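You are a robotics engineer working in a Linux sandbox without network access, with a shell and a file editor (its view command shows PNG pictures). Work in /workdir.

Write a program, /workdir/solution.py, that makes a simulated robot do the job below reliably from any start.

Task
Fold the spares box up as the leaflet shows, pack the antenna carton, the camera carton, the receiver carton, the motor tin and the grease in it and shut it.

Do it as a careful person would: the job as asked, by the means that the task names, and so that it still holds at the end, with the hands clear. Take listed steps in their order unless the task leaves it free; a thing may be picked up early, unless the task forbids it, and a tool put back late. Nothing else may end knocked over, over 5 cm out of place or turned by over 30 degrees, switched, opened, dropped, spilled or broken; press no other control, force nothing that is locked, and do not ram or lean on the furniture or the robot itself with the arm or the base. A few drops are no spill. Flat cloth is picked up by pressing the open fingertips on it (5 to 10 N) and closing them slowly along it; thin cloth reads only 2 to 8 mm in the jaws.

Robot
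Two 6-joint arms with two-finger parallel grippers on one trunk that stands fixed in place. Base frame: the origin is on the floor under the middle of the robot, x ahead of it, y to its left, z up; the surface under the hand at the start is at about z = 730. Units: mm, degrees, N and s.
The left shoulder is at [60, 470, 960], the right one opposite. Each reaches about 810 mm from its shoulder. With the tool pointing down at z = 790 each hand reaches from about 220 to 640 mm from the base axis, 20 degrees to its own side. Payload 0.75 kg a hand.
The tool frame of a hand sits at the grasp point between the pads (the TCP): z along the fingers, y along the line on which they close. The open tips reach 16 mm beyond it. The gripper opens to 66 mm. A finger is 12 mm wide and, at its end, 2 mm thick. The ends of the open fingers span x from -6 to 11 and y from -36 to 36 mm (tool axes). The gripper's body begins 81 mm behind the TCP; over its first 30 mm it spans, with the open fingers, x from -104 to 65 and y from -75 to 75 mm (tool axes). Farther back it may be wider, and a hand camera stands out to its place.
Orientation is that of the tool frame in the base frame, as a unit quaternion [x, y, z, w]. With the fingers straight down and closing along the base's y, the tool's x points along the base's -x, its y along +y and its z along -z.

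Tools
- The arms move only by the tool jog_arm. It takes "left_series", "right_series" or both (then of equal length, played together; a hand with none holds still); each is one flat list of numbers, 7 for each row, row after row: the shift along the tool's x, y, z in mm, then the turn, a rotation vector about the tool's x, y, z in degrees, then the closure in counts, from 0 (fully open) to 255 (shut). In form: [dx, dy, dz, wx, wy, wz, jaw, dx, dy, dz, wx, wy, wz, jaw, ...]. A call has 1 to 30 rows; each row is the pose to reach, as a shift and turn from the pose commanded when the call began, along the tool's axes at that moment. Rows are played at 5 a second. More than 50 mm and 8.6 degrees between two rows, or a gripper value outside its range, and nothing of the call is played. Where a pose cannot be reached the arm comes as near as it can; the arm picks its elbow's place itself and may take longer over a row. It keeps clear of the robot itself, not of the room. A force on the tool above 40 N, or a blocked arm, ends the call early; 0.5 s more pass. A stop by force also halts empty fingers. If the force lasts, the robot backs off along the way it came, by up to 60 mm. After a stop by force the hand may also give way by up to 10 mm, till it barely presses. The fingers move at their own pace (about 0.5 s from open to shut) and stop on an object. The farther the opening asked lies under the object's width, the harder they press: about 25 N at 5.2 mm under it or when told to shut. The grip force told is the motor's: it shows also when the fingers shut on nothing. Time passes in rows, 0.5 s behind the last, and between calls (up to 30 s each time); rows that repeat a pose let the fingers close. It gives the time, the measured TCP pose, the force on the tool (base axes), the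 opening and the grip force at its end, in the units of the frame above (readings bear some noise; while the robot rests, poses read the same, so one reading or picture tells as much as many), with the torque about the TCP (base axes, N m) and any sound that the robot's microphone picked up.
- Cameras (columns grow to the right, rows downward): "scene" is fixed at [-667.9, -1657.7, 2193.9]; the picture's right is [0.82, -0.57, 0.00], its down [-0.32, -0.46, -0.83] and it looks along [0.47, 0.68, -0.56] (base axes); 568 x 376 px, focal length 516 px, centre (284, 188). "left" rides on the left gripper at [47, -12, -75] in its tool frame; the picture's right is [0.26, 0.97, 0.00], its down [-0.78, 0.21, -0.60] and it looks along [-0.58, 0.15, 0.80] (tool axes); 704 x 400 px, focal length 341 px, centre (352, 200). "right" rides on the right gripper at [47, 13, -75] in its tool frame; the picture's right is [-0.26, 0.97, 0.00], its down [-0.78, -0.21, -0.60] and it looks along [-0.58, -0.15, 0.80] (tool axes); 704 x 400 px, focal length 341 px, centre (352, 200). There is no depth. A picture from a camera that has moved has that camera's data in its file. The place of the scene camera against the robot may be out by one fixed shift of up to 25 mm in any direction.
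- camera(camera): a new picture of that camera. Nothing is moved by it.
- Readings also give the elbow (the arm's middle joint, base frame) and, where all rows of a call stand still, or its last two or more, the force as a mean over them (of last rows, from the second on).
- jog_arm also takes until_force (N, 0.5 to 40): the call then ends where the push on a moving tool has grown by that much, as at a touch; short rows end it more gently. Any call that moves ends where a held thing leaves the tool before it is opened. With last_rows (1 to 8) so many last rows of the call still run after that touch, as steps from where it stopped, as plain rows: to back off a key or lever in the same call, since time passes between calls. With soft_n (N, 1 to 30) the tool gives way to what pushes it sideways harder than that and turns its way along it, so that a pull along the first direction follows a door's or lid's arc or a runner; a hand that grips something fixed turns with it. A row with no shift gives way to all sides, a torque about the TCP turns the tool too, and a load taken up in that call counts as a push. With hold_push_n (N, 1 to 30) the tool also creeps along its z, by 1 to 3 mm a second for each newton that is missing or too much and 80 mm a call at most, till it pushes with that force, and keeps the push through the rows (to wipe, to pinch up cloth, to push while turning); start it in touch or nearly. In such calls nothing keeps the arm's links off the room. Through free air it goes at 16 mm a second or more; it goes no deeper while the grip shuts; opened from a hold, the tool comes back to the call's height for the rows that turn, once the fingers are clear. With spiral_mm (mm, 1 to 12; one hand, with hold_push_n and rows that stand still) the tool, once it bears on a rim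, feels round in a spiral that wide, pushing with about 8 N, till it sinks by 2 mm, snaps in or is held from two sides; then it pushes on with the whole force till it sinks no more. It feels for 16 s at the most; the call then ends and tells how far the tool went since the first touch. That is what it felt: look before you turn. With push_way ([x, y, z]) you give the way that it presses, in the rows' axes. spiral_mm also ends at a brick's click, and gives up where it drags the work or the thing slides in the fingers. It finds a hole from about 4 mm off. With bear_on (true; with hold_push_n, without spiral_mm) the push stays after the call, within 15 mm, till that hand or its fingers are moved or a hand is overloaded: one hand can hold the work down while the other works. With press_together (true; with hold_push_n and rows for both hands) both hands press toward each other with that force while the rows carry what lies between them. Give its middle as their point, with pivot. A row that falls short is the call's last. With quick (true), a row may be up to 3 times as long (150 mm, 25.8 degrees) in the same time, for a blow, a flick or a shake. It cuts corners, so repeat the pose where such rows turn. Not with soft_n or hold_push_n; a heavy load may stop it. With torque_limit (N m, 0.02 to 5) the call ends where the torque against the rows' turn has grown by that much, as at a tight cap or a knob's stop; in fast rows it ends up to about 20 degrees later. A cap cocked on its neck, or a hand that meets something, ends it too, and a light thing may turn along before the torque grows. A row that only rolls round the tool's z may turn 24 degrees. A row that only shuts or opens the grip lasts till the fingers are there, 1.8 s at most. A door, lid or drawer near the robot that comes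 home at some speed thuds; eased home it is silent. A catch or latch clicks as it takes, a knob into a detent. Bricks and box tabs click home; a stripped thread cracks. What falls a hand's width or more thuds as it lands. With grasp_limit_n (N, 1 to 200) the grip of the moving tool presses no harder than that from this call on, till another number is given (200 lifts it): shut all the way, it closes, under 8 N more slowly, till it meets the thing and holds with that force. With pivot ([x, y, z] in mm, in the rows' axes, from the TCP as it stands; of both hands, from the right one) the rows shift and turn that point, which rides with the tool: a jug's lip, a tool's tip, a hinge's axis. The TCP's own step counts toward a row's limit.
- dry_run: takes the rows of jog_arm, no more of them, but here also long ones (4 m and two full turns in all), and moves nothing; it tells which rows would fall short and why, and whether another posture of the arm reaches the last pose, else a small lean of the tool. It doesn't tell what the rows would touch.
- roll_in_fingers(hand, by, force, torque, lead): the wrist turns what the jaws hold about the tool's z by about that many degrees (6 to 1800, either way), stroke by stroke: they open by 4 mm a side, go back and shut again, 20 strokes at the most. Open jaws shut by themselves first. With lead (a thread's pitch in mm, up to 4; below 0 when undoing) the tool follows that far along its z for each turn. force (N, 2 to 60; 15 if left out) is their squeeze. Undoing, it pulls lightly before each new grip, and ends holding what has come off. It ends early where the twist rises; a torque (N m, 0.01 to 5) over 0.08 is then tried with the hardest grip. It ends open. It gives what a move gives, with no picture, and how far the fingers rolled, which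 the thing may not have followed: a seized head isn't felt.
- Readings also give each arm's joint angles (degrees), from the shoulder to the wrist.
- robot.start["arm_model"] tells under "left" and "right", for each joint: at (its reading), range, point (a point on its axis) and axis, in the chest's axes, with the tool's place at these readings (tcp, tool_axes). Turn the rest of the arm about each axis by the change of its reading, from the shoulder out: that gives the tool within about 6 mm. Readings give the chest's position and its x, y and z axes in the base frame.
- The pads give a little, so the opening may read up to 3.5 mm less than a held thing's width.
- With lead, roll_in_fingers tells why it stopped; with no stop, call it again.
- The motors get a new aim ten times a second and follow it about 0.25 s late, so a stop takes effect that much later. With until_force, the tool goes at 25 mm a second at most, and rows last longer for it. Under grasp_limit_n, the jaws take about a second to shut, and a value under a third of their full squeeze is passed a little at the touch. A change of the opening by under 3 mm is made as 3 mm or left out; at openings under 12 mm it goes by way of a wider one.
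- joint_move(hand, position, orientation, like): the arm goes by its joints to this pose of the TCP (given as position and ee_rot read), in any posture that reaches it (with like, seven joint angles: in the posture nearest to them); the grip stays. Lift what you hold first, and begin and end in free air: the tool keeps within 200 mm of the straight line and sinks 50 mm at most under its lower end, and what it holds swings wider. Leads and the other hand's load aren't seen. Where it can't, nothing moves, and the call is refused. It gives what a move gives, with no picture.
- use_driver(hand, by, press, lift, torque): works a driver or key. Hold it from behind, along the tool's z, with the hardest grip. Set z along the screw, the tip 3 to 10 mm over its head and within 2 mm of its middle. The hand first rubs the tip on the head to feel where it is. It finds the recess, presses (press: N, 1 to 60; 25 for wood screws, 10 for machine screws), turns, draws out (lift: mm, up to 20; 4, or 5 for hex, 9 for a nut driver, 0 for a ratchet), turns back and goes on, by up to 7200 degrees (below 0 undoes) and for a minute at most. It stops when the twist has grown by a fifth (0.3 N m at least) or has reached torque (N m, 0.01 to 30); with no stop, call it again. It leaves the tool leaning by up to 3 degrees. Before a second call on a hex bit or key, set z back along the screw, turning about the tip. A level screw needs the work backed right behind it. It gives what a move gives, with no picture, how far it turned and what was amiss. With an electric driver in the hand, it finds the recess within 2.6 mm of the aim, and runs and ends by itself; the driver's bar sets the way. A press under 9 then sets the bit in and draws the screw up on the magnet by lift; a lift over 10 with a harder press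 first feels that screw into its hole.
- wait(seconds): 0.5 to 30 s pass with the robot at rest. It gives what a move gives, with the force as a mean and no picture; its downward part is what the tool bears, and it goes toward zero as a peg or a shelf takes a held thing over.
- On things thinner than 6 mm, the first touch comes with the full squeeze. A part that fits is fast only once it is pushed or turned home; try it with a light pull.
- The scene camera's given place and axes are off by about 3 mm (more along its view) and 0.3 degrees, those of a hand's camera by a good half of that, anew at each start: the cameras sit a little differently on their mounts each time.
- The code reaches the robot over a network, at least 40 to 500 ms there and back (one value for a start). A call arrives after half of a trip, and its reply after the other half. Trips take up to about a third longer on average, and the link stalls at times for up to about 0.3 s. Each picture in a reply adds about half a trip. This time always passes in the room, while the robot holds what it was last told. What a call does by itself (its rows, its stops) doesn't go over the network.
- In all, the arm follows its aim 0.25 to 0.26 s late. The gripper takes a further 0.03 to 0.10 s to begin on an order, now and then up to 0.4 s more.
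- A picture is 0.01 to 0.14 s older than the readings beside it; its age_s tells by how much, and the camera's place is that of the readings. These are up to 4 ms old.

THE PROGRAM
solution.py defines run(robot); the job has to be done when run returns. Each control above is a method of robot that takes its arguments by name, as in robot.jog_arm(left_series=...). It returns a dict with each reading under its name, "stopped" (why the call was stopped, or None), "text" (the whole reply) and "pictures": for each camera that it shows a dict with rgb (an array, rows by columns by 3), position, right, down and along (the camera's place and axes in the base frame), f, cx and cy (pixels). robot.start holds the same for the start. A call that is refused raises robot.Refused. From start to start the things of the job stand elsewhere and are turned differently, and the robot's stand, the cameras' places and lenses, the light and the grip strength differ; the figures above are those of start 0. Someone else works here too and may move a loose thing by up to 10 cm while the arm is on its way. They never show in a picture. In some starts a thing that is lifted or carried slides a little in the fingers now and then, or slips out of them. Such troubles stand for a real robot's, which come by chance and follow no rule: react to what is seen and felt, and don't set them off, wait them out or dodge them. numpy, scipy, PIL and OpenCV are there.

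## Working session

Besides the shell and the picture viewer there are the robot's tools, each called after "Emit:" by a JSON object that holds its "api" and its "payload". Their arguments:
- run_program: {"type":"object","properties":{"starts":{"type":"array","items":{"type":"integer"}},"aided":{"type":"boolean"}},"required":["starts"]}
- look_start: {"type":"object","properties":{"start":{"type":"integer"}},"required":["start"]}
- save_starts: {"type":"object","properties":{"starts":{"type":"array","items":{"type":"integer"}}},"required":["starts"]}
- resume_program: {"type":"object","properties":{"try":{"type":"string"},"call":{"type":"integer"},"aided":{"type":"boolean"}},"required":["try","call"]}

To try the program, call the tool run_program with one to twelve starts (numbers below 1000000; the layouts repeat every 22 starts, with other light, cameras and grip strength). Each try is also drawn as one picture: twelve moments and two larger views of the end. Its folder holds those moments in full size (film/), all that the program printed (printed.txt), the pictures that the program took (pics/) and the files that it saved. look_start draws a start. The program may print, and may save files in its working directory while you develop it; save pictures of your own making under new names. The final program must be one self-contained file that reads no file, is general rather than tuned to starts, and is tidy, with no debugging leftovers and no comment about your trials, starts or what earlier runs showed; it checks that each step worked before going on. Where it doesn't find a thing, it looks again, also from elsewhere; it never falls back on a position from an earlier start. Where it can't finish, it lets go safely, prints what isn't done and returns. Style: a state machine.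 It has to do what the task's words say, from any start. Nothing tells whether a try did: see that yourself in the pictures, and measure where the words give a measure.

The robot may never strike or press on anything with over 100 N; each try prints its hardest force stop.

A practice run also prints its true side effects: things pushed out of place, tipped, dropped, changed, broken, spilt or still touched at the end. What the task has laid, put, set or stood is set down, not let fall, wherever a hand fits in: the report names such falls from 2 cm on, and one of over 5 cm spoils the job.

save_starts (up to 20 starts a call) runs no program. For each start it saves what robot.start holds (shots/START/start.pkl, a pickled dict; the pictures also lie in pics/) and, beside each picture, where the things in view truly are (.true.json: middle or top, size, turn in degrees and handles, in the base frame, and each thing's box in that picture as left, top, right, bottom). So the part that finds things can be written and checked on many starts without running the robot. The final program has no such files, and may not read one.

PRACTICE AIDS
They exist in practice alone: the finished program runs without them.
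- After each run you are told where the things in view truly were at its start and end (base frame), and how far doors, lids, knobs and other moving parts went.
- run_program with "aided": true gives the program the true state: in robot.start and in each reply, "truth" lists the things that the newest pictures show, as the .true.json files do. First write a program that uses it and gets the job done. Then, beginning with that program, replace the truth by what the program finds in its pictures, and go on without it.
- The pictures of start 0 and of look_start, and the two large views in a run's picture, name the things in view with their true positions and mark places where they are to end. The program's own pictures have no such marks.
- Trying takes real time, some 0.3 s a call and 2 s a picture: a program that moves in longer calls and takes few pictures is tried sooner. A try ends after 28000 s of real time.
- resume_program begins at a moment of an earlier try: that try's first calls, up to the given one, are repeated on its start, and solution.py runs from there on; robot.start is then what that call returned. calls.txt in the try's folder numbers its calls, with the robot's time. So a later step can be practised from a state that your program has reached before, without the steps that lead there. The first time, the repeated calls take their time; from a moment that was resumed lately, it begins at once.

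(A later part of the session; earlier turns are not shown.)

View /workdir/dev/v.png

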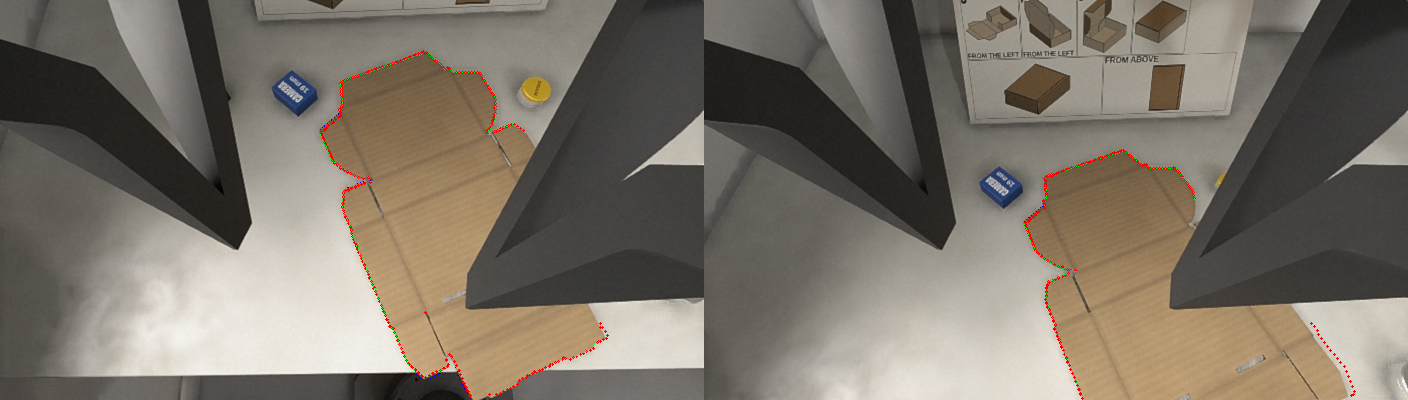

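```bash
cd /workdir; ls dev; wc -l dev/*.py; ls runs | tail -20
```

```text
__pycache__
ang.py
clear.py
data.py
ident.py
kin.py
lib.py
mont.py
mot.py
ops.py
ops2.py
scenes0.png
scenes1.png
scenes2.png
scenes3.png
stiff.py
summ.py
v.png
v.py
v2.png
vis.py
vis0.py
   14 dev/ang.py
   19 dev/clear.py
   27 dev/data.py
   24 dev/ident.py
   60 dev/kin.py
  135 dev/lib.py
   12 dev/mont.py
   95 dev/mot.py
   50 dev/ops.py
  257 dev/ops2.py
   16 dev/stiff.py
   12 dev/summ.py
   19 dev/v.py
  118 dev/vis.py
   23 dev/vis0.py
  881 total
039_start6
040_start6
041_start6
042_start6
043_start6
044_start6
045_start6
046_start6
047_start6
048_start6
049_start6
050_start6
051_start6
052_start6
053_start0
053_start11
053_start17
053_start19
053_start3
053_start8
```

```bash
cd /workdir/dev; cat kin.py lib.py mot.py
```

```text
import numpy as np
from scipy.spatial.transform import Rotation as Rot
def T(p=(0,0,0),R=None):
    M=np.eye(4); M[:3,3]=p
    if R is not None: M[:3,:3]=R
    return M
def inv(M):
    return T(-M[:3,:3].T@M[:3,3],M[:3,:3].T)
def rv(v): return Rot.from_rotvec(np.asarray(v,float),degrees=True).as_matrix()
def Rx(a): return rv([a,0,0])
def Ry(a): return rv([0,a,0])
def Rz(a): return rv([0,0,a])
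def logR(R): return Rot.from_matrix(R).as_rotvec(degrees=True)
def ap(M,P): return np.asarray(P,float)@M[:3,:3].T+M[:3,3]
def unit(v): v=np.asarray(v,float); return v/np.linalg.norm(v)
SH={'left':np.array([60,470,960.]),'right':np.array([60,-470,960.])}
UP=np.array([59.55,0,300.]); FA=300.; WR=199.7
def fk(h,q,frames=False):
    # q: 6 readings (waist, shoulder, elbow, roll, pitch, wrist roll)
    s=-1 if h=='left' else 1
    M1=T(SH[h],Rz(-q[0] if h=='left' else q[0]))
    M2=M1@T(R=Ry(q[1]))
    M3=M2@T(UP,Ry(q[2]-90))
    M4=M3@T([FA,0,0],Rx(s*q[3]))
    M5=M4@T(R=Ry(q[4]))
    M6=M5@T([WR,0,0],Rx(s*q[5]))
    M=M6@T(R=np.array([[0,0,1],[0,1,0],[-1,0,0.]]))
    return (M,[M1,M2,M3,M4,M5,M6]) if frames else M
if __name__=='__main__':
    np.set_printoptions(precision=3,suppress=True)
    print(fk('left',[31.1,2.15,93.49,0.03,85.23,30.88]))
    print(fk('right',[-32.93,3.4,101.75,-0.03,76.48,-32.84]))
    print(fk('left',[39.6, 27.6, 86.6, 15.2, 86.4, 36.4]), Rot.from_quat([-0.005, 0.976, 0.009, -0.218]).as_matrix())
    print(fk('left',[34.6, 41.9, 46.6, -8.8, 79.6, 35.6]), Rot.from_quat([-0.003, 0.992, 0.003, 0.13]).as_matrix())
LIM=np.array([[-175,175],[-104,70],[2,178],[-175,175],[-105,126],[-175,175.]])
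TOOL=np.array([[0,0,1],[0,1,0],[-1,0,0.]])
L1=np.linalg.norm(UP); A1=np.degrees(np.arctan2(UP[0],UP[2]))
def ik(h,M,like=None):
    """returns q (6) or None"""
    s=-1 if h=='left' else 1
    w=M[:3,3]-WR*M[:3,2]-SH[h]
    yaw=np.degrees(np.arctan2(w[1],w[0])); r=np.hypot(w[0],w[1]); d=np.hypot(r,w[2])
    if d>L1+FA-0.01 or d<20: return None
    al=np.degrees(np.arccos((L1**2+d*d-FA*FA)/(2*L1*d)))
    be=np.degrees(np.arccos((L1**2+FA*FA-d*d)/(2*L1*FA)))
    q1=90-np.degrees(np.arctan2(w[2],r))-al-A1
    q2=180-be+A1
    Rw=(Rz(yaw)@Ry(q1+q2-90)).T@M[:3,:3]@TOOL.T
    a,b,c=Rot.from_matrix(Rw).as_euler('XYX',degrees=True)
    wrap=lambda x:(x+180)%360-180
    sols=[np.array([s*yaw,q1,q2,s*a,b,s*c]),np.array([s*yaw,q1,q2,s*wrap(a+180),-b,s*wrap(c+180)])]
    if like is None: return sols[0]
    return min(sols,key=lambda q:np.abs(q-like).sum())
def margin(q):
    return -99 if q is None else float(np.min(np.minimum(q-LIM[:,0],LIM[:,1]-q)))
def jac(h,q):
    """6x6, per radian of each reading: linear in mm, angular in rad"""
    M,F=fk(h,q,True); s=-1 if h=='left' else 1
    ax=[s*F[0][:3,2],F[1][:3,1],F[2][:3,1],s*F[3][:3,0],F[4][:3,1],s*F[5][:3,0]]
    return np.array([np.r_[np.cross(a,M[:3,3]-f[:3,3]),a] for a,f in zip(ax,F)]).T
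import numpy as np, pickle, os, cv2
from kin import *
HANDS=('left','right')
DOWN=np.array([[-1,0,0],[0,1,0],[0,0,-1.]])
def meas(r,h): return T(r[h+'_position'],Rot.from_quat(r[h+'_ee_rot']).as_matrix())
def interp(A,B,t): return T(A[:3,3]*(1-t)+B[:3,3]*t,A[:3,:3]@rv(logR(A[:3,:3].T@B[:3,:3])*t))
def fmt(v,n=1): return '['+' '.join(f'{x:.{n}f}' for x in np.ravel(v))+']'
SHORT={'left side':'LS','right side':'RS','left front ear':'LFE','right front ear':'RFE','left back ear':'LBE','right back ear':'RBE','front wall':'FW','wall top':'WT','inner wall':'IW','back wall':'BW','lid':'LID','lid flap':'FLAP','left lid wing':'LW','right lid wing':'RW'}
class Bot:
    def __init__(s,robot,resume=None):
        s.robot=robot; s.r=robot.start; s.n=0; s.log=[]; s.things={}; s.verbose=True; s.ext={}
        s.cmd={h:meas(s.r,h) for h in HANDS}; s.jaw={h:0 for h in HANDS}
        if resume:
            d,n=resume
            L=pickle.load(open(f'/workdir/runs/{d}/log.pkl','rb'))
            s.log=[e for e in L if e['n']<=n]; e=s.log[-1]
            s.cmd={h:e['cmd'][h].copy() for h in HANDS}; s.jaw=dict(e['jaw']); s.n=n; s.things=dict(e['things']); s.ext=pickle.loads(e['ext']); s.r=e['last']
        else:
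            s._note('start',s.r,{})
    def _note(s,kind,r,kw):
        for t in r.get('truth',[]) or []: s.things[t['name']]=t
        if 'left_position' in r: s.r={k:v for k,v in r.items() if k!='pictures'}
        e=dict(n=s.n,kind=kind,r={k:v for k,v in r.items() if k!='pictures'},cmd={h:s.cmd[h].copy() for h in HANDS},jaw=dict(s.jaw),things=dict(s.things),last=s.r,ext=pickle.dumps(s.ext),pics={})
        for c,p in (r.get('pictures') or {}).items():
            e['pics'][c]={k:v for k,v in p.items() if k!='rgb'}
            fn=os.path.abspath(f'im_{s.n:03d}_{c}.png'); cv2.imwrite(fn,p['rgb'][...,::-1]); e['pics'][c]['file']=fn
        s.log.append(e)
    def save(s):
        s.log[-1]['ext']=pickle.dumps(s.ext); s.log[-1]['cmd']={h:s.cmd[h].copy() for h in HANDS}
        pickle.dump(s.log,open('log.pkl','wb'))
    def call(s,kind,**kw):
        r=getattr(s.robot,kind)(**kw); s.n+=1
        return r
    def pose(s,h): return meas(s.r,h)
    def q(s,h): return np.array(s.r[h+'_joint angles'])[[0,1,3,4,5,6]]
    def say(s,hands,r,tag=''):
        if not s.verbose: return
        out=f'#{s.n} t={r.get("t")} {tag}'
        for h in hands:
            M=s.pose(h)
            out+=f' | {h[0].upper()} p={fmt(M[:3,3])} e={fmt(M[:3,3]-s.cmd[h][:3,3])} er={fmt(logR(M[:3,:3]@s.cmd[h][:3,:3].T))} F={fmt(r[h+"_wrist_force"])} gap={r[h+"_finger_gap"]}/{r[h+"_grasp_force"]}'
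        known=('stopped','text','t','truth','pictures','chest position','chest axes')
        for k,v in r.items():
            if k in known or k.startswith('left_') or k.startswith('right_') or 'joints allow' in k: continue
            out+=f' !!{k}: {v}'
        if r.get('stopped'): out+=f' STOPPED {r["stopped"]}'
        out+=s.angles(r.get('truth'))
        print(out)
    def rows(s,paths,tag='',**kw):
        """paths: hand -> list of (pose, jaw), one a row"""
        n=max(len(p) for p in paths.values())
        paths={h:list(p)+[p[-1]]*(n-len(p)) for h,p in paths.items()}
        out={h:[] for h in paths}; cur={h:(s.cmd[h],s.jaw[h]) for h in paths}
        for i in range(n):
            m=1
            for h in paths:
                D=inv(cur[h][0])@paths[h][i][0]
                m=max(m,int(np.ceil(max(np.linalg.norm(D[:3,3])/48,np.linalg.norm(logR(D[:3,:3]))/8.4))))
            for h in paths:
                out[h]+=[(interp(cur[h][0],paths[h][i][0],k/m),paths[h][i][1]) for k in range(1,m+1)]; cur[h]=paths[h][i]
        paths=out; n=max(len(p) for p in paths.values())
        for k in range(0,n,30):
            args={}
            for h,p in paths.items():
                I=inv(s.cmd[h]); flat=[]
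                for M,j in p[k:k+30]:
                    D=I@M; flat+=[*D[:3,3],*logR(D[:3,:3]),j]
                args[h+'_series']=[round(float(x),3) for x in flat]
            r=s.call('jog_arm',**args,**kw)
            for h,p in paths.items(): s.cmd[h],s.jaw[h]=p[k:k+30][-1]
            bad=r.get('stopped') or any('out of reach' in x for x in r)
            s.r={k2:v for k2,v in r.items() if k2!='pictures'}
            s.say(paths,r,tag)
            if bad:
                for h in (HANDS if r.get('stopped') else paths): s.cmd[h]=s.pose(h)
            s._note('jog',r,kw)
            if bad: return r
        return r
    def move(s,left=None,right=None,step=25,turn=6,hold=0,tag='',**kw):
        """each: pose, or list of poses / (pose,jaw); waypoints of both hands are paired"""
        W={}
        for h,w in (('left',left),('right',right)):
            if w is None: continue
            if not isinstance(w,list): w=[w]
            j=s.jaw[h]; cur=s.cmd[h]; W[h]=[]
            for x in w:
                if isinstance(x,tuple):
                    j=x[1]; x=x[0]
                cur=cur if x is None else x
                W[h].append((cur,j))
        m=max(len(w) for w in W.values())
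        for h in W: W[h]+=[W[h][-1]]*(m-len(W[h]))
        paths={h:[] for h in W}; cur={h:(s.cmd[h],s.jaw[h]) for h in W}
        for i in range(m):
            n=1
            for h in W:
                D=inv(cur[h][0])@W[h][i][0]
                n=max(n,int(np.ceil(np.linalg.norm(D[:3,3])/step-1e-6)),int(np.ceil(np.linalg.norm(logR(D[:3,:3]))/turn-1e-6)))
            for h in W:
                paths[h]+=[(interp(cur[h][0],W[h][i][0],(k+1)/n),cur[h][1]+(W[h][i][1]-cur[h][1])*(k+1)/n) for k in range(n)]
                cur[h]=W[h][i]
        for h in W: paths[h]+=[paths[h][-1]]*hold
        return s.rows(paths,tag=tag,**kw)
    def jmove(s,h,M):
        q=ik(h,M,s.q(h))
        r=s.call('joint_move',hand=h,position=[float(x) for x in M[:3,3]],orientation=[float(x) for x in Rot.from_matrix(M[:3,:3]).as_quat()],like=[float(x) for x in np.insert(q,2,0)])
        s.cmd[h]=M.copy(); s._note('jmove',r,{}); s.say([h],r,'jmove'); return r
    def wait(s,t):
        r=s.call('wait',seconds=t); s._note('wait',r,{}); return r
    def go(s,h,w,**kw): return s.move(**{h:w},**kw)
    def cam(s,c):
        r=s.call('camera',camera=c); s._note('cam',r,{})
        if s.verbose: print(f'#{s.n} cam {c}',s.angles(r.get('truth')))
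        return r['pictures'][c]
    def angles(s,truth=None):
        out=''
        for t in truth or []:
            n=t['name'][11:]
            if n in SHORT and abs(t['now'])>0.4: out+=f' {SHORT[n]}={t["now"]:.0f}'
            if t['name']=='spares box': out+=f' box={t["centre"]} yaw={t["yaw"]} tilt={t["tilt"]}'
        return out
    def box(s):
        t=s.things['spares box']
        return T([t['centre'][0],t['centre'][1],730],Rz(t['yaw']+90))

def tip(p,R,off=(2.5,0,16)):
    """tool pose that puts the tool point off at p"""
    return T(np.asarray(p,float)-R@np.asarray(off,float),R)
CAM={'left':T([46.5,-13.4,-75.4],np.array([[.2562,-.7773,-.5746],[.9666,.2039,.1552],[-.0035,-.5952,.8036]])),
     'right':T([47.1,12.0,-75.9],np.array([[-.257,-.7748,-.5776],[.9664,-.2061,-.1535],[0,-.5976,.8018]]))}
for _M in CAM.values():
    _U,_,_V=np.linalg.svd(_M[:3,:3]); _M[:3,:3]=_U@_V
def lookat(h,pos,target,down):
    z=unit(np.array(target,float)-pos); x=unit(np.cross(down,z)); y=np.cross(z,x)
    return T(pos,np.array([x,y,z]).T)@inv(CAM[h])
from lib import *
BIAS=np.array([0,.87,.43,0,0,0]); FRIC=np.array([.14,.68,.5,.2,.28,.25]); STIFF=np.array([1.2,3.5,3.8,0.8,2.3,0.5])
SIDE={'left':1,'right':-1}; OTHER={'left':'right','right':'left'}
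MIR=np.diag([1,-1,1,1.])
def jawof(gap): return float(np.clip(255*(1-gap/66),0,255))
class W:
    def __init__(s,M,gap=None,F=(0,0,0)): s.M=M; s.gap=gap; s.F=np.array(F,float)
class Mover(Bot):
    def __init__(s,robot,resume=None):
        super().__init__(robot,resume); s.verbose=False
        if 'arm' not in s.ext:
            s.ext['arm']={h:dict(M=s.pose(h),F=np.zeros(3),gap=66.,sg=np.zeros(6),res=np.zeros(6)) for h in HANDS}
        s.arm=s.ext['arm']
    def qm(s,h):
        q=ik(h,s.pose(h),s.q(h)); return s.q(h) if q is None else q
    def home(s,h,M):
        s.jmove(h,M); s.arm[h].update(M=s.pose(h),F=np.zeros(3))
    def play(s,step=25,turn=6,hold=0,tag='',free=False,opts={},**ways):
        ways={h:[x if isinstance(x,W) else W(x) for x in (w if isinstance(w,list) else [w])] for h,w in ways.items()}
        m=max(len(w) for w in ways.values()); dense={}; cur={}
        for h,w in ways.items():
            a=s.arm[h]; cur[h]=W(s.pose(h) if free else a['M'],a['gap'],a['F']); dense[h]=[]; prev=cur[h]; out=[]
            for x in w+[w[-1]]*(m-len(w)):
                prev=W(prev.M if x.M is None else x.M,prev.gap if x.gap is None else x.gap,x.F); out.append(prev)
            ways[h]=out
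        for i in range(m):
            n=1
            for h in ways:
                D=inv(cur[h].M)@ways[h][i].M
                n=max(n,int(np.ceil(max(np.linalg.norm(D[:3,3])/step,np.linalg.norm(logR(D[:3,:3]))/turn,np.linalg.norm(ways[h][i].F-cur[h].F)/6)-1e-6)))
            for h in ways:
                A,B=cur[h],ways[h][i]
                dense[h]+=[W(interp(A.M,B.M,k/n),A.gap+(B.gap-A.gap)*k/n,A.F+(B.F-A.F)*k/n) for k in range(1,n+1)]
                cur[h]=B
        paths={}; q0={}; qd={}
        for h in ways:
            a=s.arm[h]; q0[h]=s.qm(h); qp=q0[h] if free else ik(h,a['M'],q0[h]); paths[h]=[]
            if qp is None: qp=q0[h]
            for x in dense[h]:
                q=ik(h,x.M,qp)
                if margin(q)<0.5: raise RuntimeError(f'{h} unreachable {fmt(x.M[:3,3])} {q}')
                a['sg']=np.clip(a['sg']+(q-qp)/0.06,-1,1); qp=q
                qc=q-BIAS-a['res']+FRIC*a['sg']+(jac(h,q)[:3].T@x.F/1000)/STIFF
                paths[h].append((fk(h,qc),jawof(max(x.gap,0))))
            paths[h]+=[paths[h][-1]]*hold; qd[h]=qp
            a.update(M=cur[h].M,gap=cur[h].gap,F=cur[h].F)
        r=s.rows(paths,tag=tag,**opts)
        bad=r.get('stopped') or any('out of reach' in x for x in r)
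        for h in (HANDS if r.get('stopped') else ways):
            a=s.arm[h]
            if bad: a.update(M=s.pose(h),F=np.zeros(3))
            elif free:
                q=s.qm(h); ok=(np.abs(a['sg'])>0.99)&(np.abs(qd[h]-q0[h])>0.1)
                a['res']=np.clip(a['res']+np.where(ok,0.8*(q-qd[h]),0),-0.8,0.8)
        s.report(ways,r,tag); s.log[-1]['ext']=pickle.dumps(s.ext)
        return r
    def report(s,hs,r,tag):
        out=f'#{s.n} {tag}'
        for h in hs:
            out+=f' |{h[0].upper()} e={fmt(s.pose(h)[:3,3]-s.arm[h]["M"][:3,3])} F={fmt(r[h+"_wrist_force"],0)} g={r[h+"_finger_gap"]:.0f}'
        known=('stopped','text','t','truth','pictures','chest position','chest axes','stops so far')
        for k,v in r.items():
            if k in known or k.startswith('left_') or k.startswith('right_') or 'joints allow' in k: continue
            out+=f' !!{k}: {v}'
        if r.get('stopped'): out=out.split(' !!')[0]+f' STOPPED {r["stopped"][:70]}'
        if tag or '!!' in out or 'STOPPED' in out: print(out+s.changes(r))
    def changes(s,r):
        out=''; seen=s.ext.setdefault('seen',{})
        for t in r.get('truth') or []:
            n=t['name'][11:]
            if n in SHORT:
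                if abs(t['now']-seen.get(n,0))>1: out+=f' {SHORT[n]}={t["now"]:.0f}'; seen[n]=t['now']
            elif t['name']=='spares box':
                v=(t['centre'],t['yaw'],t['tilt'])
                if v!=seen.get('box'): out+=f' box={fmt(t["centre"],0)}@{t["yaw"]+90:.0f}'+(f' tilt={t["tilt"]}' if t['tilt'] else ''); seen['box']=v
        return out
    def look(s,*cs):
        for c in cs:
            p=s.cam(c); print(f'#{s.n} cam {c}'+s.changes(s.log[-1]['r']))
        return p
    def reach(s,tol=1.2,tag='',**ways):
        kw={k:ways.pop(k) for k in list(ways) if k not in HANDS}
        r=s.play(free=True,**kw,**ways)
        for k in range(2):
            off={h:s.arm[h]['M'] for h in ways if np.linalg.norm(s.pose(h)[:3,3]-s.arm[h]['M'][:3,3])>tol}
            if not off: break
            r=s.play(free=True,**off)
        if tag: s.report(ways,r,tag)
        return r
def place(F,h,p,R,off=(3,0,16)):
    """p,R,off are written for the right hand in frame F; mirrored for the left"""
    M=tip(p,R,off)
    return F@(MIR@M@MIR if h=='left' else M)
def vec(F,h,v):
    v=np.array(v,float); v[1]*=-SIDE[h]; return F[:3,:3]@v
```

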